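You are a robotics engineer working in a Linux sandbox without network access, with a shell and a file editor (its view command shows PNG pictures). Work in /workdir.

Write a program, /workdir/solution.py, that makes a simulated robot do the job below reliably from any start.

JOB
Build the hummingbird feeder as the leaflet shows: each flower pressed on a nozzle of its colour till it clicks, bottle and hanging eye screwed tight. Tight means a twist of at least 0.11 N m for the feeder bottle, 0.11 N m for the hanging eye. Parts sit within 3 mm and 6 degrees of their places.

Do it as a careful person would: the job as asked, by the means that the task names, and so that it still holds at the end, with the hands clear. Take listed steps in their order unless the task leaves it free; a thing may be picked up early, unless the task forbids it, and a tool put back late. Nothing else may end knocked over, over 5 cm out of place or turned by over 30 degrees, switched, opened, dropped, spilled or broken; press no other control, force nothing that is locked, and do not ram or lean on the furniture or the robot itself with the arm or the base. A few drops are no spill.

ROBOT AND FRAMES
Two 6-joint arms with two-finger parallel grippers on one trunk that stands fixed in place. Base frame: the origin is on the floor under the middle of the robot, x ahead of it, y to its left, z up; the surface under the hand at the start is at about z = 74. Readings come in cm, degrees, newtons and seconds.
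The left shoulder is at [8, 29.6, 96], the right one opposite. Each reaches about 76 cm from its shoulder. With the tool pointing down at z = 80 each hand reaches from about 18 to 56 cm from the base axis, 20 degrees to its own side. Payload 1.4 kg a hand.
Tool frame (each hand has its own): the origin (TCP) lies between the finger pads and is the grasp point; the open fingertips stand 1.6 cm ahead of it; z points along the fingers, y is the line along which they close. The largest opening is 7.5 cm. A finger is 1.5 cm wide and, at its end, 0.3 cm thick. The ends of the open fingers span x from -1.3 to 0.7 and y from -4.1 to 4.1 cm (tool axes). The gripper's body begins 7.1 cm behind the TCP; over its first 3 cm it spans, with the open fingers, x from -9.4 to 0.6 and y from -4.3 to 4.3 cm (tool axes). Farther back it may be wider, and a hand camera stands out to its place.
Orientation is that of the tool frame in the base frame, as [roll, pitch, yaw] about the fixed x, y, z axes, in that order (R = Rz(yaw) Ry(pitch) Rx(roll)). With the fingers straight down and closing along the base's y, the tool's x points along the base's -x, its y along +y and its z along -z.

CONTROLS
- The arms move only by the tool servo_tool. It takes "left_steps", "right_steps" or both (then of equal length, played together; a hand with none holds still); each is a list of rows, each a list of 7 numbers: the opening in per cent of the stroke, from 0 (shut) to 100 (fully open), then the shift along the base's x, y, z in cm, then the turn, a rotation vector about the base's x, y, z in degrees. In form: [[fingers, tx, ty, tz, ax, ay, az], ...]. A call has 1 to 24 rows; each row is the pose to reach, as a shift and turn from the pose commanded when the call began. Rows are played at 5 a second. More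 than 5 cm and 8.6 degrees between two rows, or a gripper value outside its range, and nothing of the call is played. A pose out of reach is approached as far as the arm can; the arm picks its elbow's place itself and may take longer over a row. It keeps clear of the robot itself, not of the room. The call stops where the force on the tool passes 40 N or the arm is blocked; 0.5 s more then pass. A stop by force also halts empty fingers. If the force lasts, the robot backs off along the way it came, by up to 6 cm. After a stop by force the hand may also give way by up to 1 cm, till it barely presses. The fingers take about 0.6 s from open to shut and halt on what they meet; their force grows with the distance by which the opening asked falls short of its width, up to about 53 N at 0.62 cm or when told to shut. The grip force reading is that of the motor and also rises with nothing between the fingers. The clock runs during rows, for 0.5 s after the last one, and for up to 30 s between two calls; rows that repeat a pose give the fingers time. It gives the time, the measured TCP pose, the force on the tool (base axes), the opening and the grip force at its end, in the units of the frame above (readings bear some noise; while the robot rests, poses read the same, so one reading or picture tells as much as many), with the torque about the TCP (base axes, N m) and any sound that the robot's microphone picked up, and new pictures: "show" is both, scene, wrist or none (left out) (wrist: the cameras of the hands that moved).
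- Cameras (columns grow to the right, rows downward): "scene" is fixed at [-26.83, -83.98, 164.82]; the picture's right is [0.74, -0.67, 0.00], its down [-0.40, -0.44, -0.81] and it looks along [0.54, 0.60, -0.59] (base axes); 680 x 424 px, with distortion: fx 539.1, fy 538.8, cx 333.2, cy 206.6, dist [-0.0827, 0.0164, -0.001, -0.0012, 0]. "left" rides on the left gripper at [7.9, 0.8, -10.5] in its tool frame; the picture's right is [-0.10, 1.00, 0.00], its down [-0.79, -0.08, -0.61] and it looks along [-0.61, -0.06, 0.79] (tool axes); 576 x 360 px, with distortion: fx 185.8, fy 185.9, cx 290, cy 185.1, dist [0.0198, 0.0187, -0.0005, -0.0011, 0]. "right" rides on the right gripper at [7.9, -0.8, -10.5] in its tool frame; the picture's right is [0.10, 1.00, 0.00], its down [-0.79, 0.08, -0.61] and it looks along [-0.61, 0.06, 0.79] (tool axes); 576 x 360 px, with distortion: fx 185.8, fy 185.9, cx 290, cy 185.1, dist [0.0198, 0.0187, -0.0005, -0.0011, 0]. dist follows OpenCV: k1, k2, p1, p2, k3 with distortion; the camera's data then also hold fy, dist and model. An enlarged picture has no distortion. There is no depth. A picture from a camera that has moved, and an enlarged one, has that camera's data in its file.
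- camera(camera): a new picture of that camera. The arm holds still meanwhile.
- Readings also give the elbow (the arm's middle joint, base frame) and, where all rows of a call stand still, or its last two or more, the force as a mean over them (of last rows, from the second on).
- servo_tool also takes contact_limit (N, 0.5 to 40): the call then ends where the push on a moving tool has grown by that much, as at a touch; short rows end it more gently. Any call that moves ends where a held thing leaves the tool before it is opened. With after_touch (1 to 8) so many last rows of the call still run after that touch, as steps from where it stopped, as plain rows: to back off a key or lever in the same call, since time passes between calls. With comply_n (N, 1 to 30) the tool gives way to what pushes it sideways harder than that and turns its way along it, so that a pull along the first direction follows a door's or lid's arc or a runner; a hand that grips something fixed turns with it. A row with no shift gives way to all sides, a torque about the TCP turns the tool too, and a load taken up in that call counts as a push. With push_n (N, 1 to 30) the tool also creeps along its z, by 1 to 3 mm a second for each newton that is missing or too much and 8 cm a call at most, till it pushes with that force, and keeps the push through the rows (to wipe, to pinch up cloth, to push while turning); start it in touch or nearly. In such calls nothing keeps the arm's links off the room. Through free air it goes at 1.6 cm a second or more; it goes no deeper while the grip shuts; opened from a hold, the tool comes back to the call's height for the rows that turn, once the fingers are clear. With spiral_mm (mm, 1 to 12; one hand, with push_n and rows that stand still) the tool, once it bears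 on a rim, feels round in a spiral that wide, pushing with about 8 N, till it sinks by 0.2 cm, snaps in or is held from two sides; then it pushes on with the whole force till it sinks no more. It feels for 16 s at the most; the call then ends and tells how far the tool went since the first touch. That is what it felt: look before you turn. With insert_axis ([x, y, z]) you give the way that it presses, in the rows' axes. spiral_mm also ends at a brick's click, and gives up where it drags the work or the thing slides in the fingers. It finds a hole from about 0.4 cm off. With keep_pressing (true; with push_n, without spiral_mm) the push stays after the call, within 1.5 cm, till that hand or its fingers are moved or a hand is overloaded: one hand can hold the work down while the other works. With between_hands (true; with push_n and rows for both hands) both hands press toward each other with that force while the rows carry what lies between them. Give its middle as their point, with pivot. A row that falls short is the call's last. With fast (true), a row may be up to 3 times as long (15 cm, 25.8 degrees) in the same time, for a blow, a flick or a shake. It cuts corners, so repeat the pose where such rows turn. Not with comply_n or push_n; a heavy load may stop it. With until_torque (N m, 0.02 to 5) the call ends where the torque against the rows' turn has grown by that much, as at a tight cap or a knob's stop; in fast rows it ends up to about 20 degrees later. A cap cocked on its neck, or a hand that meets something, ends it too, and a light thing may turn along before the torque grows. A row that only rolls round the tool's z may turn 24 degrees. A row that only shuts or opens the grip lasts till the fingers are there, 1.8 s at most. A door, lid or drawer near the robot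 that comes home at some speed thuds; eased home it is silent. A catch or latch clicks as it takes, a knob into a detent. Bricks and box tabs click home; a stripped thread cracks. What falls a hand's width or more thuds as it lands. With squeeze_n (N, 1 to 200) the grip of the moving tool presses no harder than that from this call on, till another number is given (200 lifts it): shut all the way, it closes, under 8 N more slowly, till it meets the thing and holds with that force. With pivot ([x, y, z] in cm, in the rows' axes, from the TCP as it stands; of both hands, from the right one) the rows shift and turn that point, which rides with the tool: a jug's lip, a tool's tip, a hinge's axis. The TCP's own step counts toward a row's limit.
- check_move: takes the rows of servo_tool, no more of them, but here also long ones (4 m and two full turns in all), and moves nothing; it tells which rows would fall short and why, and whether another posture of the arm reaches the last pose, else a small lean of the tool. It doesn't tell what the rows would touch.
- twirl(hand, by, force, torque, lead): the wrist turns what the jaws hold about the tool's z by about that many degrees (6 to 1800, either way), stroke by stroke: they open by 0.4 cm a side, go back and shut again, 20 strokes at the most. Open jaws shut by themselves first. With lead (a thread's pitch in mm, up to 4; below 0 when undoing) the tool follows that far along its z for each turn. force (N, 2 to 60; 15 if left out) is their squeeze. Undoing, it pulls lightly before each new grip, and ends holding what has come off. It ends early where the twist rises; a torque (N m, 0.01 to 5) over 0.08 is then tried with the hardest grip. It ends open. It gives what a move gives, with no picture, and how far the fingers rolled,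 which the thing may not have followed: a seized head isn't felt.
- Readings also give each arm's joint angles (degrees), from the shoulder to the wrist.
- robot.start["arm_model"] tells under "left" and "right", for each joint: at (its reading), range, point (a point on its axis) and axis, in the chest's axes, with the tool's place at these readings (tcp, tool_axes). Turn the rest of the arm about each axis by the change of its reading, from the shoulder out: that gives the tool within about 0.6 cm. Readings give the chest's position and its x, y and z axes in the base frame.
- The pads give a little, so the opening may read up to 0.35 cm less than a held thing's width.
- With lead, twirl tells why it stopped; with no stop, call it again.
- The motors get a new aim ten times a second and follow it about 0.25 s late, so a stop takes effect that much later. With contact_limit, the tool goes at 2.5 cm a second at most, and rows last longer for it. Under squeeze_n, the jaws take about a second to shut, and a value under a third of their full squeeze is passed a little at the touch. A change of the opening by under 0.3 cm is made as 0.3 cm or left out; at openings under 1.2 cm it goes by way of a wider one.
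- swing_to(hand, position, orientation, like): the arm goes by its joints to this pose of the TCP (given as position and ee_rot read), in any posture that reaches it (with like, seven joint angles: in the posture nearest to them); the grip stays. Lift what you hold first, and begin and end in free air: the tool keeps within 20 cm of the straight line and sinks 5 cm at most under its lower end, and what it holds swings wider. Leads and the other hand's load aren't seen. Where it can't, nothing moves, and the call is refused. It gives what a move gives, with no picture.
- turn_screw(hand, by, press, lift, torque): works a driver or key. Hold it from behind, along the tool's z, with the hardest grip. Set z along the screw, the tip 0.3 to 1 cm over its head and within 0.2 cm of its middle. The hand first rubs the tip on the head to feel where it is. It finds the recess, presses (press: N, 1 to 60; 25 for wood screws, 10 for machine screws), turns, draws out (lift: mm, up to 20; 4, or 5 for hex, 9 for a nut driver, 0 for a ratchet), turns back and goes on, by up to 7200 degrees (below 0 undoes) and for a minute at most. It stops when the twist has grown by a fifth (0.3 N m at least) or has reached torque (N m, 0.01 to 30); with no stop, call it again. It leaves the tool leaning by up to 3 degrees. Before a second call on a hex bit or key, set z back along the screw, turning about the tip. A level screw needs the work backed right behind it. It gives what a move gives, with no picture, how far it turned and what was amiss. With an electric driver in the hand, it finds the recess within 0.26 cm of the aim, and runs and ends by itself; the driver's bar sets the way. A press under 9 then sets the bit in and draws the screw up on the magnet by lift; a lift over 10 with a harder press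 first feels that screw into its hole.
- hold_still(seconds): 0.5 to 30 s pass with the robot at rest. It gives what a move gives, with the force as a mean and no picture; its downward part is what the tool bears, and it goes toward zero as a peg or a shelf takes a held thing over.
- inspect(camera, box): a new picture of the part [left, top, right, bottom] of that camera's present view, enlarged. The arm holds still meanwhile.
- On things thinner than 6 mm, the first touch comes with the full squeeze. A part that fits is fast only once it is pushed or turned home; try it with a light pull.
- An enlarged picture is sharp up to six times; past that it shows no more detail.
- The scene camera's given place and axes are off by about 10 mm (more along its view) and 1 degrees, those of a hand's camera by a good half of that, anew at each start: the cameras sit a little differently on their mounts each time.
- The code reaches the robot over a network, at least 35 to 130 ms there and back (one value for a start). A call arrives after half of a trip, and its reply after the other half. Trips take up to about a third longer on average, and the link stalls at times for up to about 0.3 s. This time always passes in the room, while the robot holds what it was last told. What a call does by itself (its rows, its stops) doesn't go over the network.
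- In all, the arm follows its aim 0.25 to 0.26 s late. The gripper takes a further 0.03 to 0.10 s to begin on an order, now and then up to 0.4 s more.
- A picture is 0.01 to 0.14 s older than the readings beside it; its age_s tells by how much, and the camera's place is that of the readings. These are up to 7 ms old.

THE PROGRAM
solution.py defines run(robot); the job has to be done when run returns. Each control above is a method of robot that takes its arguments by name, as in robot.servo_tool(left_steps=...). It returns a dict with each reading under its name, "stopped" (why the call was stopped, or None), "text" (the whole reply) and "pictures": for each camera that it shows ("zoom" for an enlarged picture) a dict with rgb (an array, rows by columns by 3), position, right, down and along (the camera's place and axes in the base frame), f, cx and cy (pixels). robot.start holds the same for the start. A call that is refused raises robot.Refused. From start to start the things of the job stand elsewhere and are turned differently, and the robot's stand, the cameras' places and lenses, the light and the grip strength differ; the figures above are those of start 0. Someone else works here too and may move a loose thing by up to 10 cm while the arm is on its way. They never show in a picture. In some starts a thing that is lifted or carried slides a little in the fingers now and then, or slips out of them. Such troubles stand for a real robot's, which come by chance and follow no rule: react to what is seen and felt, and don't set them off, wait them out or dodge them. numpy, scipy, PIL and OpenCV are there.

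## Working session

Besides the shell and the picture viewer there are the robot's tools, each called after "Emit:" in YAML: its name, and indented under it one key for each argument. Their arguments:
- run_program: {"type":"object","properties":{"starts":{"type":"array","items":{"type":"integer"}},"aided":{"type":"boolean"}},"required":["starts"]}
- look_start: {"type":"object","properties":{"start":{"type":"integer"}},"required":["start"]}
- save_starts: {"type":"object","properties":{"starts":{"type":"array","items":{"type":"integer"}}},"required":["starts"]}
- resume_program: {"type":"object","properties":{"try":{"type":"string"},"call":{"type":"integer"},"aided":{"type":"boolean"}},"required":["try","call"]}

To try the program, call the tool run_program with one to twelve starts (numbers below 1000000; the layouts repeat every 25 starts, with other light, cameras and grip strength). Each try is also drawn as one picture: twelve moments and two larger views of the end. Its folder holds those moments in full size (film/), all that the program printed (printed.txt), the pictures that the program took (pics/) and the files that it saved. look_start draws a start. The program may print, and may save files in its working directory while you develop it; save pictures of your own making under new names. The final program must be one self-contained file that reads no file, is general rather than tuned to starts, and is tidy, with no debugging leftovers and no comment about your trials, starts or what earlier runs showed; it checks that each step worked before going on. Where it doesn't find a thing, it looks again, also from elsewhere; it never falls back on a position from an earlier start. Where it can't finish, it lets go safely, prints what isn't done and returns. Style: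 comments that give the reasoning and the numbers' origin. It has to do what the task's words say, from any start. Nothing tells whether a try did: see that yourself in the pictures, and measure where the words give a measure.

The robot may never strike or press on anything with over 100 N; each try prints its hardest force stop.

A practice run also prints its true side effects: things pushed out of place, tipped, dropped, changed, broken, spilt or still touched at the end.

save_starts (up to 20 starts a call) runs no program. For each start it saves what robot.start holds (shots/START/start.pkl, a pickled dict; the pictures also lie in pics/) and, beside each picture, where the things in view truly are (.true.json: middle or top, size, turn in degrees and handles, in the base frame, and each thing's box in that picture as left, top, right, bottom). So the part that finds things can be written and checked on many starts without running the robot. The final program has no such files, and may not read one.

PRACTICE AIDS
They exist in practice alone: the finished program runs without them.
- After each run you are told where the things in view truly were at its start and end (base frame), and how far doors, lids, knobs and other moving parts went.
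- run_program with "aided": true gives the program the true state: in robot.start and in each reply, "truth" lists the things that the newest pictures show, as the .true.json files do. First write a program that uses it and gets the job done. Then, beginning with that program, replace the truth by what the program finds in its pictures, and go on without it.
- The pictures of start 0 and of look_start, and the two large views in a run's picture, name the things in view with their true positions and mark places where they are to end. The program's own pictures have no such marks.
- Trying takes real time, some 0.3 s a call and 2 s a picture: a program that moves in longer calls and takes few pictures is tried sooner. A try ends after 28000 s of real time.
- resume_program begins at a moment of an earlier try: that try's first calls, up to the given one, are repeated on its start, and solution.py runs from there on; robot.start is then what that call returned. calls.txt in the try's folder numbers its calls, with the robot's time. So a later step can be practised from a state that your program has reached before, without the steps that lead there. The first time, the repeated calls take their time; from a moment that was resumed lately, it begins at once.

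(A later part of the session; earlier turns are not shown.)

View /workdir/pics/a.png

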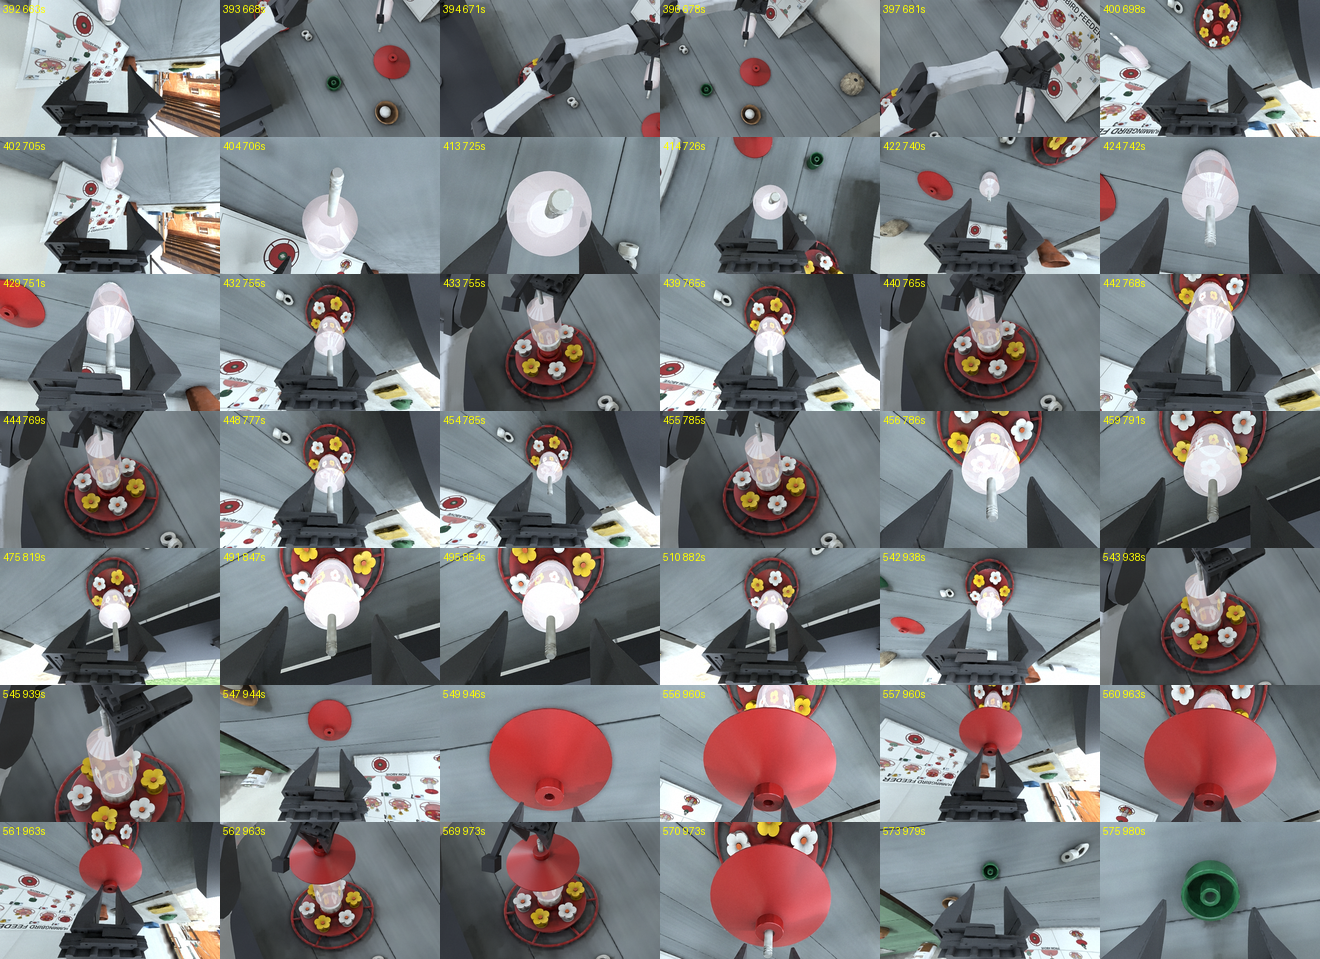

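```bash
cd /workdir; ls; ls dev | head -80; wc -l src/*.py
```

```text
dev
pics
runs
shots
solution.py
src
start0
a1.py
a2.py
a3.py
a4.py
a5.py
a6.py
a7.py
a8.py
a9.py
al
b1.py
b2.py
b3.py
b4.py
cal.pkl
cand.pkl
canda.pkl
candb.pkl
core.py
d2.py
d3.py
dims.py
e1.py
e2.py
e3.py
e4.py
e5.py
ed.py
eye.pkl
f1.py
fc1.py
fc2.py
fc3.py
final
final_050.py
final_064.py
final_067.py
fm
g1.py
g2.py
g3.py
h2.py
harness.py
k0.py
kfit.py
kin.py
l1.py
l2.py
l3.py
lay.py
lg
lib0.py
m1.py
m2.py
m3.py
mk
mont.py
mounts.pkl
n1.py
n2.py
n3.py
n4.py
n5.py
n6.py
off.py
off2.py
ov
p1.py
p2.py
p3.py
p4.py
p5.py
p6.py
plot.py
pm
pp
ps
q1.py
q2.py
q3.py
    12 src/00_head.py
   180 src/10_geometry.py
   212 src/20_shapes.py
   211 src/30_vision.py
    86 src/35_search.py
   135 src/40_beliefs.py
   247 src/50_arm.py
   271 src/60_bench.py
   128 src/65_survey.py
   461 src/70_handling.py
   487 src/80_assembly.py
  2430 total
```

```bash
cd /workdir; cat src/80_assembly.py
```

```text
# ------------------------------------------------------ building the feeder

# For each part on the feeder: the height of its seat on its host, how far above that it is clear
# of the host, and how far above it the post, nozzle or stem meets its hole. All from the shapes.
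SEATS = {COVER: (2.62, 2.85, 2.8), YELLOW_FLOWER: (.4, .9, .86), WHITE_FLOWER: (.4, .9, .86), BOTTLE: (4.4, 1.1, 1.02),
         HOOD: (10.35, 6.3, 4.4), CUP: (13.75, 2.9, 2.8), EYE: (15.8, .85, .8)}
# Where the tries aim, along and across the scene camera's line of sight; its errors are mostly along it.
PECKS = [(0, 0), (0, 0), (-.17, 0), (.17, 0), (0, -.17), (0, .17), (-.32, 0), (.32, 0)]
# The turn that takes each thread from its start to its stop.
THREADS = {BOTTLE: 900, EYE: 1090}
STROKE_ROLL = 106
# The twist in N m that counts as tight: the 0.11 asked for, and twice the error of its reading.
TIGHT = 0.15
# The least score of a sighting right on a part's seat, where little else can be.
SEATED_SCORE = 1.25
# Pressing and turning move the feeder by a cm or two. If it is further off its site, someone has moved it.
DRIFT = 3
TRIES = 14


class Thread:
    """How far a screwed part is turned, the twists read on the way, and how hard to bear down on it.

    The feeder is held by its friction on the table alone, so it turns along once the thread is
    tight, at a twist that grows with the push: about 0.01 N m for each N. Nothing can strip, but
    a feeder that is ground round under load may jerk. So the end comes in short steps, and the
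    turning ends as soon as two of three readings show the twist.
    """

    def __init__(self, part):
        self.left, self.easy, self.hard = THREADS[part], [], []

    @property
    def ending(self):
        return self.left < 60

    @property
    def push(self):
        return np.clip(13 + len(self.hard), 22, 30) if self.ending else 10

    @property
    def twist(self):
        # What the joints' own friction adds to the reading is known from the easy turns.
        return np.median(self.hard[-3:]) - np.median(self.easy) if len(self.hard) > 2 else 0.0

    def note(self, turn, twist):
        (self.hard if self.ending else self.easy).append(twist)
        self.left -= turn


class Assembly(Handling):

    def __init__(self, robot):
        super().__init__(robot)
        self.threads = {part: Thread(part) for part in THREADS}
        self.mounting = None

    def choose_site(self):
        """The place for the feeder that has the fewest things in its way."""
        def cost(spot):
            crowd = sum((1000 if thing is self.dish else 20) + SITE_RADIUS - gap
                        for thing, gap in self.gaps_round(spot).items() if gap < SITE_RADIUS)
            return crowd + abs(self.right.distance(spot) - 33) + 0.5 * self.left.distance(spot)

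        # Nearer than this, the command for a hard push on the near nozzles would lie in the platform.
        spots = grid(np.arange(30.5, 36), np.arange(-14, 0), [TABLE_Z])
        spots = spots[(np.abs(self.right.distance(spots) - 32.5) < 2.5) & (self.left.distance(spots) < 46.5)]
        self.site = min(spots, key=cost)

    def gaps_round(self, spot):
        return {t: length((apply(t.pose(), t.part.skin) - spot)[:, :2]).min() for t in self.things
                if t.found and t.parent is None and t is not self.basin}

    def way_to_site(self):
        return (self.site - self.basin.place) * [1, 1, 0]

    def place_basin(self):
        if self.site is None:
            self.choose_site()
        for _ in range(10):
            thing, gap = min(self.gaps_round(self.site).items(), key=lambda item: item[1])
            if gap < SITE_RADIUS - 1 and thing is not self.dish:
                self.fetch(thing)
        if length(self.way_to_site()) > 1.5:
            goal = Goal(None, spun(pose(self.site)))
            self.set_down(self.take(self.basin, goal), goal)
            self.jostle(0.3)
        if length(self.way_to_site()) > 1.5:
            raise Trouble('the basin is not where it was to go')

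    def goal_for(self, thing, host, slants, places=((0, 0, 0),)):
        """The goal of a part's seats on its host; a screwed part is brought to the start of its thread."""
        z, clear, catch = SEATS[thing.part]
        start = catch if thing.part in THREADS else 0
        seats = [seat for place in places for seat in spun(pose([*place[:2], z + start]), 10)]
        return Goal(host, seats, clear - start, slants)

    def see_feeder(self, arm):
        """Measure the feeder and the held part together, from the hand and from the scene camera."""
        feeder, held = self.family(self.basin), [arm.held] if arm.held else []
        points = np.vstack([apply(t.pose(), t.part.skin) for t in feeder + held])
        views = self.picture(arm.camera), self.picture(self.scene, points)
        for _ in range(2):
            seen = [thing for view in views for thing in self.measure_all(view, feeder + held)]
            if set(seen) & set(feeder):
                return seen
            self.jostle(1.5)
        self.basin.lose()
        raise Trouble('the feeder is not where it was')

    def jostle(self, shift):
        """Allow for the feeder having slid on the table, and the cover on the basin."""
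        self.basin.unsettle(on_table(shift, 0))
        if self.cover.parent is self.basin:
            self.cover.unsettle([.04, .04, 0, 0, 0, 8 * shift])

    def offset(self, arm, goal, seat):
        """Where the held part is from its seat: how far beside the seat's axis, and how far up it."""
        height = (arm.held.place - goal.pose(seat)[:3, 3]) @ goal.host.pose()[:3, 2]
        return arm.held.place - goal.pose(seat, height)[:3, 3] + height * UP

    def align(self, arm, goal, seat, aim):
        """Hold the part right over its seat, with its hole just clear of the post, nozzle or stem."""
        _, clear, catch = SEATS[arm.held.part]
        near = goal.clear - (clear - catch) + 0.65
        for k in range(8):
            self.see_feeder(arm)
            offset = self.offset(arm, goal, seat) - aim
            miss = length(offset[:2])
            if miss > 3:
                raise Trouble('the feeder stands otherwise than it did')
            if k and miss < max(0.1, 0.04 * k) and offset[2] < near + 1:
                return
            # The hood's skirt comes down round the stem only when it is roughly in place.
            arm.settle(shifted(self.holding(arm, goal, seat, near if miss < 1 else goal.clear + 0.6), aim), -UP, 0.08)
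            arm.refuge = self.holding(arm, goal, seat, goal.clear + 1.6)[:3, 3]
            self.see_held(arm, 0.2)
        raise Trouble(f'the {arm.held.name} does not come to rest over its seat')

    def mount(self, thing, goal, lower, sure):
        """Aim a part at its post, nozzle or stem and `lower` it until that says that it is on; returns the arm.

        Its height is then known to within `sure`. A part that may be fast on the feeder is let go
        there whatever goes wrong, or the hand would carry the feeder off.
        """
        arm = self.take(thing, goal)
        arm.home, self.mounting = False, (thing, goal)
        seat = self.carry(arm, goal)
        try:
            for peck in PECKS:
                aim = rz(heading(self.site - self.scene.place)) @ [*peck, 0]
                self.see_held(arm)
                self.align(arm, goal, seat, aim)
                self.jostle(0.1)
                arm.home = lower(arm, goal, seat, aim)
                if arm.home:
                    return arm
                arm.slide(self.holding(arm, goal, seat, goal.clear + 1))
                self.jostle(0.2)
            raise Trouble(f'the {thing.name} does not find its hole')
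        finally:
            if arm.home:
                turn = rz(heading((inverse(goal.host.pose()) @ thing.pose())[:3, 0]))
                self.let_go(arm, thing, goal.host, pose(seat[:3, 3], turn), [.06, .06, sure, 1, 1, 3])
                self.jostle(0.3)
                arm.withdraw()

    def height_of(self, arm, thing):
        """How far a part on the feeder is seen above its seat."""
        for _ in range(2):
            seen = [thing in self.see_feeder(arm)] + [self.look(camera, thing) for camera in (arm.camera, self.scene)]
            if any(seen):
                return thing.local()[2, 3] - SEATS[thing.part][0]
            thing.unsettle([.2, .2, .8, 4, 4, 15])
        thing.lose()
        raise Trouble(f'the {thing.name} is not on the feeder')

    def slip_on(self, arm, goal, seat, aim):
        catch = SEATS[arm.held.part][2]
        arm.descend(shifted(self.holding(arm, goal, seat, catch - 1), aim), 0.3)
        if self.offset(arm, goal, seat)[2] > catch - 0.5:
            return False
        # From here the post or stem leads it.
        arm.descend(shifted(arm.pose(), (-0.2 - self.offset(arm, goal, seat)[2]) * UP), 0.5)
        return self.offset(arm, goal, seat)[2] < 0.6

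    def stack(self, thing, host):
        """Lower the cover over the post, or the hood or the cup over the stem."""
        arm = max(self.arms, key=lambda arm: arm.place[0])
        if thing.parent is not host:
            arm = self.mount(thing, self.goal_for(thing, host, (-22, 55)), self.slip_on, 0.25)
        if abs(self.height_of(arm, thing)) > 0.35:
            raise Trouble(f'the {thing.name} is not down on its seat')

    def free_nozzles(self, part):
        taken = [flower.local()[:2, 3] for flower in self.flowers if flower.parent is self.cover]
        places = [nozzle_place(k) for k in range(part is WHITE_FLOWER, 6, 2)]
        return [place for place in places if all(length(place[:2] - other) > 2 for other in taken)]

    def tell_nozzles(self):
        """A flower is pressed on for good, so look from more places if the nozzles' colours are not yet seen."""
        for arm, lookout in itertools.product(self.arms[::-1], LOOKOUTS):
            if not self.nozzles_told and self.look_out(arm, lookout):
                self.see_feeder(arm)
        if not self.nozzles_told:
            self.cover.lose()
            raise Trouble('no nozzles are seen on the basin')

    def straighten(self, arm, goal, seat):
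        """A flower that has turned in the fingers jams on its nozzle, so turn the hand till it is upright again."""
        arm.relax()
        self.jostle(0.3)
        self.see_held(arm, 2.5)
        self.see_feeder(arm)
        if not self.choose_seat(arm, arm.held, arm.held.local(), arm.gap, Goal(goal.host, [seat])):
            raise Trouble(f'the {arm.held.name} has turned too far in the fingers')
        arm.slide(self.holding(arm, goal, seat, self.offset(arm, goal, seat)[2]), 0.3, LIGHT_PUSH, eased=True)

    def press_on(self, arm, goal, seat, aim):
        """Push the flower down its nozzle, harder and harder until it clicks; nothing else shows that it is fast."""
        # Until it is met, a push also bends the soft arm towards its foot; so the nozzle's tip goes in first.
        arm.descend(shifted(self.holding(arm, goal, seat, 0.4), aim), 0.3)
        arm.slide(shifted(self.holding(arm, goal, seat, 0.2), aim), 0.3, push=5)
        for push in (11, 17, 23, 29):
            if arm.home or self.offset(arm, goal, seat)[2] > 0.6:
                break
            arm.slide(arm.pose(), 0.5, push)
            if not arm.home:
                self.straighten(arm, goal, seat)
        return arm.home

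    def fit_flower(self, part, count):
        """Press flowers of one colour on their nozzles until `count` of them are on."""
        loose = [flower for flower in self.flowers if flower.part is part and flower.parent is None]
        if 3 - len(loose) >= count:
            return
        if length(self.way_to_site()) > DRIFT:
            self.place_basin()
        if self.cover.parent is not self.basin:
            self.stack(self.cover, self.basin)
        self.tell_nozzles()
        flower = min(loose, key=lambda flower: min(arm.distance(flower.place) for arm in self.arms))
        # Held at more of a slant, it would turn in the fingers when pressed.
        goal = self.goal_for(flower, self.cover, (-12, 22), self.free_nozzles(part))
        self.see_feeder(self.mount(flower, goal, self.press_on, 0.03))

    def arc(self, arm, axis, until, step):
        """Joint readings that turn the upright tool about an upright axis as far as the roll `until`."""
        T, path = arm.pose(), []
        T = pose(axis) @ pose(R=turn_onto(T[:3, 2], -UP)) @ pose(-axis) @ T
        for k in range(40):
            q = arm.joints(pose(axis, rz(step * k)) @ pose(-axis) @ T)
            if k and (q[5] - until) * step > 0:
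                break
            path.append(q)
        return path

    def regrip(self, arm, thing):
        """Take a part that sits on its thread from above, with the wrist turned far back."""
        def best_grasp():
            options = [(arm.joints(grasp.T)[5], grasp) for grasp in grasps(thing, [0])]
            return max((option for option in options if option[0] < STROKE_ROLL + 3), key=lambda option: option[0])

        def in_hand(grasp):
            return length(arm.place - grasp.T[:3, 3]) < 1.2 and angle_between(arm.pose()[:3, 2], -UP) < 8

        roll, grasp = best_grasp()
        if in_hand(grasp):
            arm.grip(2 * thing.part.radius + 2.2)
            arm.follow(self.arc(arm, apply(thing.pose(), grasp.point), roll, 18), fast=True)
            if not self.measure_all(self.picture(arm.camera), self.family(thing)):
                self.see_feeder(arm)
            grasp = best_grasp()[1]
        if in_hand(grasp):
            arm.settle(shifted(grasp.T, 0.3 * UP), -UP, 0.15)
        else:
            if arm.refuge is not None:
                arm.withdraw()
            self.take_turn(arm)
            arm.opening = min(FULL_GAP, 2 * thing.part.radius + 1.8)
            self.hover(arm, grasp)
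        self.close_on(arm, grasp)

    def shove(self, arm):
        """Slide a feeder that has been moved back to its site, by the part held on its thread; true if so."""
        start, stand = arm.pose(), self.basin.pose()
        for shift in (self.way_to_site(), 0.6 * self.way_to_site()):
            if length(shift) > DRIFT and leeway(arm.joints(shifted(start, shift), 1, 0)) > -3:
                arm.slide(shifted(start, shift), 0.6, LIGHT_PUSH, eased=True)
                self.basin.put(None, shifted(stand, (arm.place - start[:3, 3]) * [1, 1, 0]), on_table(0.5, 0))
                return True
        return False

    def wind(self, arm, thing, thread):
        """Turn the held part clockwise, until it is tight or the wrist is at its end."""
        first, *path = self.arc(arm, apply(thing.pose(), GRIPS[thing.part][0][0] * UP), -STROKE_ROLL, -7)
        arm.follow([first], 1, thread.push)
        while path and thread.twist < TIGHT:
            count = 2 if thread.left < 85 else 6
            steps, path = path[:count], path[count:]
            arm.follow(steps, 1.5, thread.push)
            thread.note(7 * len(steps), arm.twist)

    def stroke(self, arm, thing, host, thread):
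        """Grip a part anew, wind it on and let go of it on its thread, whatever happens."""
        for shoved in (False, True):
            self.regrip(arm, thing)
            try:
                if shoved or not self.shove(arm):
                    return self.wind(arm, thing, thread)
            finally:
                z, _, catch = SEATS[thing.part]
                z += catch * max(0, thread.left / THREADS[thing.part])
                turn = rz(heading((inverse(host.pose()) @ thing.pose())[:3, 0]))
                self.let_go(arm, thing, host, pose(z * UP, turn), [.03, .03, .15, .3, .3, 4])
                self.jostle(0.35)

    def touch_on(self, arm, goal, seat, aim):
        """Set the part on its thread's start and move it a little: if the thread has taken, the feeder comes along.

        The start of a thread holds a pull of about 3 N, enough for the basin but not for the whole
        feeder. So the bottle is lifted, and the eye is moved sideways, where a loose one slides on the stem.
        """
        arm.home, T = True, shifted(self.holding(arm, goal, seat, 0), aim)
        for push in (0, LIGHT_PUSH):
            arm.slide(T, 0.25, push, eased=True)
        T, stand, before = arm.pose(), self.basin.pose(), self.offset(arm, goal, seat)
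        if arm.held is self.eye:
            aside = unit(T[:3, 1] * [1, 1, 0]) * np.copysign(1, T[:3, 1] @ self.way_to_site())
            # Friction takes up to a cm from the move, so it is drawn out until the hand has truly gone aside.
            for reach in (1.3, 1.7, 2.1):
                if (arm.place - T[:3, 3]) @ aside < 0.9:
                    arm.slide(shifted(T, reach * aside), 0.3, LIGHT_PUSH, eased=True)
        else:
            arm.slide(shifted(T, 1.2 * UP), 0.4, 0, eased=True)
        self.basin.unsettle([.5, .5, .5 * (arm.held is self.bottle), 1, 1, 0])
        try:
            self.see_feeder(arm)
            # Even so the feeder stays back a little, by the play in the thread and the give of the pads.
            arm.home = length(self.offset(arm, goal, seat) - before) < max(0.4, 0.6 * length(arm.place - T[:3, 3]))
        finally:
            self.basin.put(None, shifted(stand, (self.basin.place - stand[:3, 3]) * [1, 1, 0]), on_table(0.3, 0))
            if arm.home:
                arm.descend(self.holding(arm, goal, seat, before[2] - 0.1), 0.4)
        if arm.home:
            self.shove(arm)
        return arm.home

    def tighten(self, arm, thing, host):
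        """Turn a part stroke by stroke, at most a turn and a half beyond its thread; returns the twist that it took."""
        thread = self.threads[thing.part]
        thread.hard.clear()
        while thread.twist < TIGHT and len(thread.hard) < 43:
            self.stroke(arm, thing, host, thread)
        return thread.twist

    def screw(self, thing, host):
        """Screw the bottle on the post, or the eye on the stem."""
        arm, part = self.right, thing.part
        if thing.parent is not host:
            # The bottle is stood up first; the lying eye can only be brought from the side.
            goal = self.goal_for(thing, host, (-12, 12) if part is BOTTLE else (-88, 88))
            self.threads[part] = Thread(part)
            self.height_of(self.mount(thing, goal, self.touch_on, 0.1), thing)
        # From now on the feeder's turn on the table is not known, and no longer matters.
        for rider in self.flowers + [self.cover]:
            rider.tracked = False
        twist = self.tighten(arm, thing, host)
        arm.grip(2 * part.radius + 2.2)
        arm.refuge = arm.place + GRIPS[part][0][3] * UP
        arm.withdraw()
        thing.unsettle([0, 0, .4, 0, 0, 0])
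        height = self.height_of(arm, thing)
        if twist < TIGHT or height > 0.35:
            raise Trouble(f'the {thing.name} takes {twist:.2f} N m and is {height:.1f} cm above its seat')
        print(f'The {thing.name} is tight, at {twist:.2f} N m.')

    def cover_risen(self):
        """A jolt of the feeder can throw the loose cover up on the bottle's cap; its flowers then show a cm higher."""
        view = self.picture(self.scene, apply(self.basin.pose(), BASIN.skin))
        self.measure_all(view, self.family(self.basin))
        return self.colour_fits(view, 1).max() > max(0.8, self.colour_fits(view).max() + 0.1)

    def free_hands(self):
        """Take the hands back from whatever they touch, and put down what they hold."""
        for arm in self.arms:
            if arm.held is not None:
                with contextlib.suppress(Trouble):  # the fingers meet if the thing is gone
                    arm.grip(0)
            if arm.refuge is not None:
                arm.relax()
                if arm.held is None:
                    arm.grip(max(arm.opening, arm.gap + 1.2, 3))
                arm.withdraw()
        for arm in self.arms:
            if arm.held is not None:
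                self.update(self.picture(arm.camera))
                self.sweep(self.scene)
                self.put_away(arm)

    def put_away(self, arm):
        """Put the held thing on the table: in a steady rest if the grip allows one, else with the least fall."""
        thing, leaning = arm.held, []
        for hand in (pose(R=hand_axes(0, tilt)) for tilt in TILTS):
            T = hand @ thing.local()
            lowest = min(apply(T, thing.part.skin)[:, 2].min(), apply(hand, finger_points(FULL_GAP))[:, 2].min() - 0.4)
            leaning.append(pose((TABLE_Z + T[2, 3] - lowest) * UP, rz(-heading(T[:3, 2])) @ T[:3, :3]))
        for rest in steady_rests(thing.part) + sorted(leaning, key=lambda rest: apply(rest, thing.about)[2]):
            goal = self.berths(thing, rest)
            if self.choose_seat(arm, thing, thing.local(), arm.gap, goal):
                return self.set_down(arm, goal, rest)
        raise Trouble(f'no place is found for the {thing.name}')

    def look_on_seat(self, camera, thing, goal):
        """A part that has left the hand may have dropped over its post or stem."""
        T = goal.pose(goal.seats[0])
        view = self.picture(camera, apply(T, thing.part.skin))
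        score, U, _ = sighting(view, thing.part, pose(T[2, 3] * UP), apply(T, thing.about), self.bodies(camera))
        if score > SEATED_SCORE and length(np.subtract(*view.pixels([U[:3, 3], T[:3, 3]]))) < view.scale(T[:3, 3]):
            turn = rz(heading((inverse(goal.host.pose()) @ U)[:3, 0]))
            thing.put(goal.host, pose(goal.seats[0][:3, 3], turn), [.06, .06, .4, 1, 1, 10])

    def recover(self):
        """After a failure: hands back and empty, and every part found again."""
        self.nozzles_told = False
        self.free_hands()
        for camera in [arm.camera for arm in self.arms if arm.place[0] > 22] + [self.scene]:
            if camera is not self.scene:
                self.update(self.picture(camera))
            if self.mounting and self.mounting[0] in self.missing() and self.mounting[0] not in self.flowers:
                self.look_on_seat(camera, *self.mounting)
        self.sweep(self.scene)
        self.hunt()

    def steps(self):
        """The leaflet's steps, in its order."""
        return [('finding the parts', self.survey),
                ('basin', self.place_basin),
                ('cover', self.stack, self.cover, self.basin),
                *[(f'{part.name} {count}', self.fit_flower, part, count)
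                  for part in (YELLOW_FLOWER, WHITE_FLOWER) for count in (1, 2, 3)],
                ('bottle', self.screw, self.bottle, self.basin),
                ('hood', self.stack, self.hood, self.bottle),
                ('ant cup', self.stack, self.cup, self.bottle),
                ('hanging eye', self.screw, self.eye, self.bottle)]

    def attempt(self, name, step, *arguments):
        """Do a step, trying again after each failure; false if it cannot be done."""
        vain_hunts = 0
        for tries in range(TRIES):
            self.whim = 4.0 * tries
            try:
                if tries:
                    self.recover()
                step(*arguments)
                return True
            except (Trouble, self.robot.Refused, np.linalg.LinAlgError) as trouble:
                print(f'{name}: {trouble}')
                vain_hunts += isinstance(trouble, Gone)
            if vain_hunts == 2:
                break
        return False

    def clear_hands(self):
        for tries in range(3):
            self.whim = 10.0 * tries
            try:
                self.free_hands()
                for arm in sorted(self.arms, key=lambda arm: -arm.place[0]):
                    self.park(arm)
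                return
            except Trouble as trouble:
                print(f'clearing the hands: {trouble}')


def run(robot):
    job = Assembly(robot)
    steps = job.steps()
    while steps and job.attempt(*steps[0]):
        steps.pop(0)
    job.clear_hands()
    if steps:
        print('Not done: ' + ', '.join(step[0] for step in steps))
    else:
        print('Not done: the cover has risen from the basin.' if job.cover_risen() else 'The feeder is built.')
```

```bash
cd /workdir; cat src/50_arm.py
```

```text
# -------------------------------------------------------------------- arms

FULL_GAP = 7.5
EMPTY_GAP = 0.35  # half of the thinnest place that is gripped, the eye's ring
# N m per radian, from the force readings against the joints' lag behind their commands.
JOINT_STIFFNESS = np.array([80, 80, 80, 10, 10, 10])
# What may be wrong in an arm's readings, as (usual value, deviation): the joints' zeros, the
# seat of its foot, the seat of the gripper, sag under its own weight, and a rest that changes
# with the posture. Together they make the 2 to 6 degrees that the readings are said to be off.
ARM_ERRORS = np.array([(0, 2.2)] * 6
                      + [(0, .8), (0, .8), (0, .6), (-.4, 1), (-1.3, 1), (0, 1)]
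                      + [(.1, .15), (0, .15), (-.35, .15), (0, .5), (-.3, .5), (0, .5)]
                      + [(.3, .4), (.3, .4), (.5, .6), (.4, .5)]
                      + [(0, .1)] * 3 + [(0, .25)] * 3)
# The play in the gears, as the hand's camera shows it: yaw and shoulder trail their readings by this much.
BACKLASH = np.array([.15, .055, 0, 0, 0, 0])
# How far friction usually holds each joint behind its command, from the readings of free moves.
SLACK = np.array([.3, .85, .42, .38, .28, .35])
# The soft arm swings on after a sudden halt, so the last row of a fine move is split in these shares.
EASING = (.55, .82, .95)
# With the elbow straighter than this, a brisk move leaves the arm swinging by centimetres that the
# readings do not show. So there the elbow goes only so many degrees a row, and every move is eased.
STRETCHED, ELBOW_PACE = 55, 1.2


class Arm:
    """One arm: where its tool truly is, and moves that allow for the joints' friction.

    A joint comes to rest behind its command by its `slack`, in the `way` it last moved, so that
    much is added to every command. Rows are relative to the last command, which cannot be read
    and is lost at a stop; so each move through free air corrects both `command` and `slack`.
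    """

    def __init__(self, robot, beliefs, side):
        self.robot, self.beliefs, self.side = robot, beliefs, side
        self.own = beliefs.add(ARM_ERRORS[:, 1], ARM_ERRORS[:, 0])
        self.foot = pose(arm_foot(side) - 6 * UP)
        self.way, self.lag = np.zeros(6), Beliefs()
        self.command_error, self.slack_error = self.lag.add([.4] * 3 + [.8] * 3), self.lag.add([.22] * 6)
        self.opening, self.held, self.width = FULL_GAP, None, 0.0
        self.home = False  # whether the held part is, or may be, fast on the feeder
        self.refuge = None  # the place in free air from which the tool has gone straight into close quarters
        self.command = self.aim = self.q = self.joints_read(robot.start)
        self.gap, self.twist = robot.start[side + '_finger_gap'], 0.0
        mount = inverse(forward(side, self.q)) @ picture_pose(robot.start['pictures'][side])
        self.camera = Camera(beliefs, side, self, mount, 0.5, 0.6)

    def joints_read(self, reply):
        turn = Rotation.from_euler('xyz', reply[self.side + '_ee_rot'], degrees=True).as_matrix()
        return joints_for(self.side, pose(reply[self.side + '_position'], turn))

    def read(self, reply, ways=0):
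        """Take in a reply; `ways` are the signs of those joints' last moves that took up all play."""
        q = self.joints_read(reply)
        q = np.clip(np.where(ways, q - ways, self.q), q - BACKLASH, q + BACKLASH)
        moved = length(q - self.q)
        keep = np.exp(-moved / 30) * (0.85 if moved > 0.2 else 1)
        self.beliefs.fade(self.own[22:], keep, (1 - keep ** 2) * np.diag(ARM_ERRORS[22:, 1] ** 2))
        # The last centimetre or two of reach that the readings show may not be there in truth.
        stretch = 0.06 * (min(q[2], STRETCHED) - min(self.q[2], STRETCHED)) * rz(q[0])[:, 0]
        self.beliefs.fade(self.own[22:25], 1, np.outer(stretch, stretch))
        # Sag and friction change with the load on the joints.
        keep = np.exp(-moved / 60)
        self.lag.fade(self.slack_error, keep, (1 - keep ** 2) * 0.22 ** 2 * np.eye(6))
        self.lag.fade(self.command_error, 1, (0.0015 * moved + 0.025) ** 2 * np.eye(6))
        self.q, self.gap, self.twist = q, reply[self.side + '_finger_gap'], reply[self.side + '_torque'][2]
        self.home = self.home or 'snap' in (reply.get('heard') or '')

    @property
    def slack(self):
        return np.clip(SLACK + self.lag.x[self.slack_error], 0.05, 1.6)

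    def numbers(self):
        return self.own

    def pose(self, x=None, q=None):
        """The true pose of the tool at the joint readings q."""
        errors, q = (self.beliefs.x if x is None else x)[self.own], self.q if q is None else q
        places, tool = skeleton(self.side, q)
        levers = (apply(tool, [-4, 0, -9.5]) - places) @ rz(q[0]) / 30
        q = q + errors[:6] + np.r_[0, errors[18:22] * [*levers[:3, 0], -levers[3, 1]], 0]
        T = self.foot @ pose(errors[6:9], rot(errors[9:12])) @ inverse(self.foot) @ forward(self.side, q)
        return nudged(T @ pose(errors[12:15], rot(errors[15:18])), errors[22:])

    @property
    def place(self):
        return self.pose()[:3, 3]

    def joints(self, T, rounds=2, most_lean=10):
        """The joint readings at which the tool truly has the pose T.

        High up or far out, wrist or elbow come to their ends; a steep tool then leans out a little, to keep its place.
        """
        q = joints_for(self.side, T)
        for _ in range(rounds):
            q = joints_for(self.side, T @ inverse(self.pose(q=q)) @ forward(self.side, q))
        for _ in range(most_lean):
            if q[3] > highest(q)[3] - 2 or (q[2] < JOINT_LOW[2] and T[2, 2] < -0.7):
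                T = nudged(T, np.r_[0, 0, 0, -rz(q[0])[:, 1]])
                q = joints_for(self.side, T @ inverse(self.pose(q=q)) @ forward(self.side, q))
        return q

    def bearing(self, point):
        return heading(point[:2] - self.foot[:2, 3])

    def distance(self, point):
        return length(point[..., :2] - self.foot[:2, 3])

    def bodies(self, with_links):
        solids = [(finger_solids(self.gap) + [PALM], self.pose())]
        if with_links:
            T = self.pose()
            chain = [self.foot[:3, 3] - 3 * UP, *skeleton(self.side, self.q)[0], apply(T, [-4.4, 0, -10])]
            links = [rod(a, b, 4.5) for a, b in zip(chain, chain[1:])]
            solids.append((links + [rod(apply(T, [0, 0, -12]), apply(T, CAMERA_PLACE), 1.8)], np.eye(4)))
        return solids

    def send(self, poses, ways=0, **options):
        """Play commanded poses as rows, in as many calls as it takes."""
        for first in range(0, len(poses), 24):
            start, batch = forward(self.side, self.command), poses[first:first + 24]
            rows = [[100 * self.opening / FULL_GAP, *change_between(start, T).tolist()] for T in batch]
            try:
                reply = self.robot.servo_tool(**{self.side + '_steps': rows}, **options)
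            except self.robot.Refused as refusal:
                self.aim = self.q
                raise Trouble(f'a move of the {self.side} hand was refused: {refusal}') from refusal
            self.read(reply, ways)
            self.command = joints_for(self.side, batch[-1])
            if reply['stopped'] or 'out of reach' in reply['text']:
                self.lag.fade(self.command_error, 1, np.eye(6))
            if reply['stopped']:
                self.command, self.aim, self.way = self.q, self.q, np.zeros(6)
                # Whatever stopped the arm may also hold it further off its readings than usual.
                self.beliefs.fade(self.own[22:], 1, np.diag(5 * ARM_ERRORS[22:, 1]) ** 2)
            if self.held is not None and (self.gap < EMPTY_GAP or 'left the tool' in (reply['stopped'] or '')):
                self.miss_load()
            if reply['stopped']:
                raise Trouble(f'the {self.side} hand was stopped: {reply["stopped"]}')

    def miss_load(self):
        """The held thing has slipped out. It may still stand between the fingers, so they leave straight upwards."""
        thing, self.held, self.aim = self.held, None, self.q
        thing.lose()
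        self.opening = min(FULL_GAP, self.width + 1.2)
        rise = TABLE_Z + thing.part.height + 2.5 - self.place[2]
        if rise > 0:
            self.refuge = self.place + rise * UP
        raise Trouble(f'the {thing.name} has left the {self.side} hand')

    def follow(self, path, pace=3.5, push=None, eased=False, fast=False):
        """Go through the joint angles in `path`, at most `pace` cm and 7 degrees a row.

        `push` is the force in N with which the tool shall bear down meanwhile; it is 0 for a
        move that may end in a touch and None for one through free air.
        """
        poses, command, run = [forward(self.side, self.command)], self.command, np.zeros(6)
        for q in path:
            way = np.where(np.abs(q - self.aim) > 0.1, np.sign(q - self.aim), self.way)
            run = run * (way == self.way) + np.abs(q - self.aim)
            aim = np.clip(q + way * self.slack + self.strain(q, push), JOINT_LOW - 3, JOINT_HIGH - 0.4)
            poses += self.rows_between(command, aim, pace, 20 if fast else 7)
            command, self.aim, self.way = aim, q, way
        ways, eased = self.way * (run > 0.5), eased or self.aim[2] < STRETCHED
        end = [nudged(poses[-2], share * change_between(*poses[-2:])) for share in EASING if eased] + [poses[-1]] * 2
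        self.send(poses[1:-1] + end, ways, **({'fast': True} if fast else {}))
        if push is None:
            self.aim = self.q
            self.learn_lag(ways)

    def learn_lag(self, ways):
        """Correct the command and the slack of the joints that moved by where the tool has come to rest."""
        here, command = forward(self.side, self.q), forward(self.side, self.command)
        J = slopes(lambda q: change_between(here, forward(self.side, q)), self.q)
        effect = np.c_[np.eye(6), -J * ways]
        # Even the same move ends 1 mm and 0.15 degrees a joint apart; a joint at rest is anywhere in its slack.
        noise = np.diag([.1] * 3 + [.05] * 3) ** 2 + (J * np.where(ways, .15, 1.5 * self.slack) ** 2) @ J.T
        surprise = change_between(command, forward(self.side, self.q + ways * self.slack))
        # Friction alone keeps the tool within about a cm of where it is expected.
        if length(surprise[:3]) > 1.5 + 2.5 * np.sqrt(self.lag.P[:3, :3].diagonal().max()):
            self.lag.fade(self.command_error, 1, 0.5 * np.eye(6))
            raise Blocked(f'the {self.side} hand was held back by {length(surprise[:3]):.1f} cm')
        self.lag.weigh(effect, surprise, noise)
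        self.command = joints_for(self.side, nudged(command, self.lag.x[self.command_error]))
        self.lag.x[self.command_error] = 0

    def strain(self, q, push):
        """How far each joint's command must lead for a force straight down at the TCP."""
        if not push:
            return 0
        levers = slopes(lambda q: forward(self.side, q)[2, 3], q) * np.degrees(0.01)
        return np.degrees(-push * levers / JOINT_STIFFNESS)

    def rows_between(self, a, b, pace, turn):
        if (a[2] - STRETCHED) * (b[2] - STRETCHED) < -1:
            border = a + (b - a) * (STRETCHED - a[2]) / (b[2] - a[2])
            return self.rows_between(a, border, pace, turn) + self.rows_between(border, b, pace, turn)
        count = 1 + int(abs(b[2] - a[2]) / ELBOW_PACE) * (a[2] + b[2] < 2 * STRETCHED)
        while True:
            poses = [forward(self.side, q) for q in np.linspace(a, b, count + 1)]
            steps = np.array([change_between(A, B) for A, B in zip(poses, poses[1:])])
            excess = max(length(steps[:, :3]).max() / pace, length(steps[:, 3:]).max() / turn)
            if excess <= 1:
                return poses[1:]
            count = int(count * excess) + 1

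    def line(self, T):
        """Joint readings along the straight way to T."""
        start = self.pose(q=self.aim)
        change = change_between(start, T)
        count = int(1 + max(length(change[:3]) / 2, length(change[3:]) / 10))
        return [self.joints(nudged(start, change * (k + 1) / count)) for k in range(count)]

    def slide(self, T, pace=1.0, push=None, eased=False):
        self.follow(self.line(T), pace, push, eased)

    def settle(self, T, onward, tolerance=0.12):
        """Come to T with every joint's slack taken up in the way it must move next, along `onward`."""
        for _ in range(4):
            q = self.joints(T)
            way = np.where(self.joints(shifted(T, onward)) >= q, 1, -1)
            self.follow([q - 0.7 * way, q], 1.5, eased=True)
            miss = self.place - T[:3, 3]
            if length(np.cross(miss, unit(onward))) < tolerance and length(miss) < 2.5 * tolerance:
                break

    def descend(self, T, pace=1.0):
        """Go straight to T, where the tool may touch something; what it falls short by is asked for once more."""
        way = unit(T[:3, 3] - self.place)
        self.slide(T, pace, 0, eased=True)
        short = (T[:3, 3] - self.place) @ way
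        if short > 0.25:
            self.slide(shifted(T, way * min(short, 0.6)), pace, 0, eased=True)

    def relax(self):
        """Stop pressing on whatever the tool touches."""
        self.follow([self.q], push=0)

    def withdraw(self):
        self.slide(pose(self.refuge, self.pose()[:3, :3]), 1.5)
        self.refuge = None

    def grip(self, opening, **options):
        self.opening = float(np.clip(opening, 0, FULL_GAP))
        self.send([forward(self.side, self.command)] * 3, **options)
```

```bash
cd /workdir; ls runs | tail -30; ls runs/068_start719; cat runs/068_start719/printed.txt; sed -n 440,500p runs/068_start719/calls.txt | cut -c1-220
```

```text
066_start558
066_start559
066_start564
066_start611
066_start613
066_start615
067_start700
067_start701
067_start702
067_start703
067_start704
067_start705
067_start706
067_start707
067_start708
067_start709
067_start710
067_start711
068_start712
068_start713
068_start714
068_start715
068_start716
068_start717
068_start718
068_start719
068_start720
068_start721
068_start722
068_start723
calls.txt
film
film.png
pics
printed.txt
solution.py
basin: the basin is not where it was
bottle: the bottle has left the right hand
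bottle: the right hand was stopped: stopped in row 10 (right hand): the force on the tool passed its limit at 202 N (the readings are from after the stop); the commanded pose is now the measured one
The bottle is tight, at 0.27 N m.
The hanging eye is tight, at 0.24 N m.
The feeder is built.
440 764.9 s inspect
441 768.3 s servo_tool
442 768.4 s inspect
443 768.6 s camera
444 768.7 s inspect
445 772.0 s servo_tool
446 773.7 s servo_tool
447 776.7 s servo_tool
448 776.8 s camera
449 776.8 s inspect
450 781.0 s servo_tool
451 782.0 s servo_tool
452 783.3 s servo_tool
453 784.9 s servo_tool
454 784.9 s camera
455 785.0 s inspect
456 786.5 s inspect
457 786.6 s inspect
458 790.7 s servo_tool
459 790.8 s inspect
460 792.8 s servo_tool
461 795.0 s servo_tool
462 797.2 s servo_tool
463 798.9 s servo_tool
464 800.3 s servo_tool
465 802.5 s servo_tool
466 804.5 s servo_tool
467 807.0 s servo_tool
468 809.0 s servo_tool
469 811.0 s servo_tool
470 812.2 s servo_tool
471 813.1 s servo_tool
472 814.5 s servo_tool
473 815.9 s servo_tool
474 819.2 s servo_tool
475 819.3 s camera
476 821.6 s servo_tool
477 823.8 s servo_tool
478 825.4 s servo_tool
479 827.4 s servo_tool
480 828.9 s servo_tool
481 831.1 s servo_tool
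482 833.3 s servo_tool
483 835.7 s servo_tool
484 836.6 s servo_tool
485 838.0 s servo_tool
486 839.0 s servo_tool
487 840.3 s servo_tool
488 841.9 s servo_tool
489 842.0 s camera
490 847.2 s servo_tool
491 847.2 s inspect
492 849.3 s servo_tool
493 851.5 s servo_tool
494 853.7 s servo_tool
495 853.7 s inspect
496 856.0 s servo_tool
497 858.1 s servo_tool
498 859.9 s servo_tool
499 861.5 s servo_tool
500 863.7 s servo_tool
```

```bash
cd /workdir; cmp solution.py dev/final_067.py && echo final; for d in runs/0[45]?_* runs/06?_*; do if grep -q "passed its limit" $d/printed.txt 2>/dev/null; then s=$(grep -c "has left the" $d/printed.txt); grep "passed its limit" $d/printed.txt | sed -E 's/the (left|right) hand was stopped: stopped in //; s/the force on the tool passed its limit//; s/\(the readings.*//' | cut -c1-90 | while read l; do echo "$(basename $d) slips=$s log=$(test -f $d/log.txt && echo y || echo n) $l"; done; fi; done
```

```text
final
050_start16 slips=0 log=n bottle: row 4 (right hand):  at 40 N
052_start19 slips=0 log=n open [30.35, -9.59, 79.26] [178.9, 1.8, 124.3] [4.8, -5.9, 0.6] 4.47 None stopped in row 1
065_start611 slips=0 log=n hanging eye: row 3 (right hand):  at 224 N
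067_start707 slips=0 log=n yellow flower 3: row 1 (left hand):  at 40 N
067_start709 slips=0 log=n bottle: row 1 (right hand):  at 40 N
068_start719 slips=1 log=n bottle: row 10 (right hand):  at 202 N
068_start720 slips=0 log=n bottle: row 1 (right hand):  at 40 N
```

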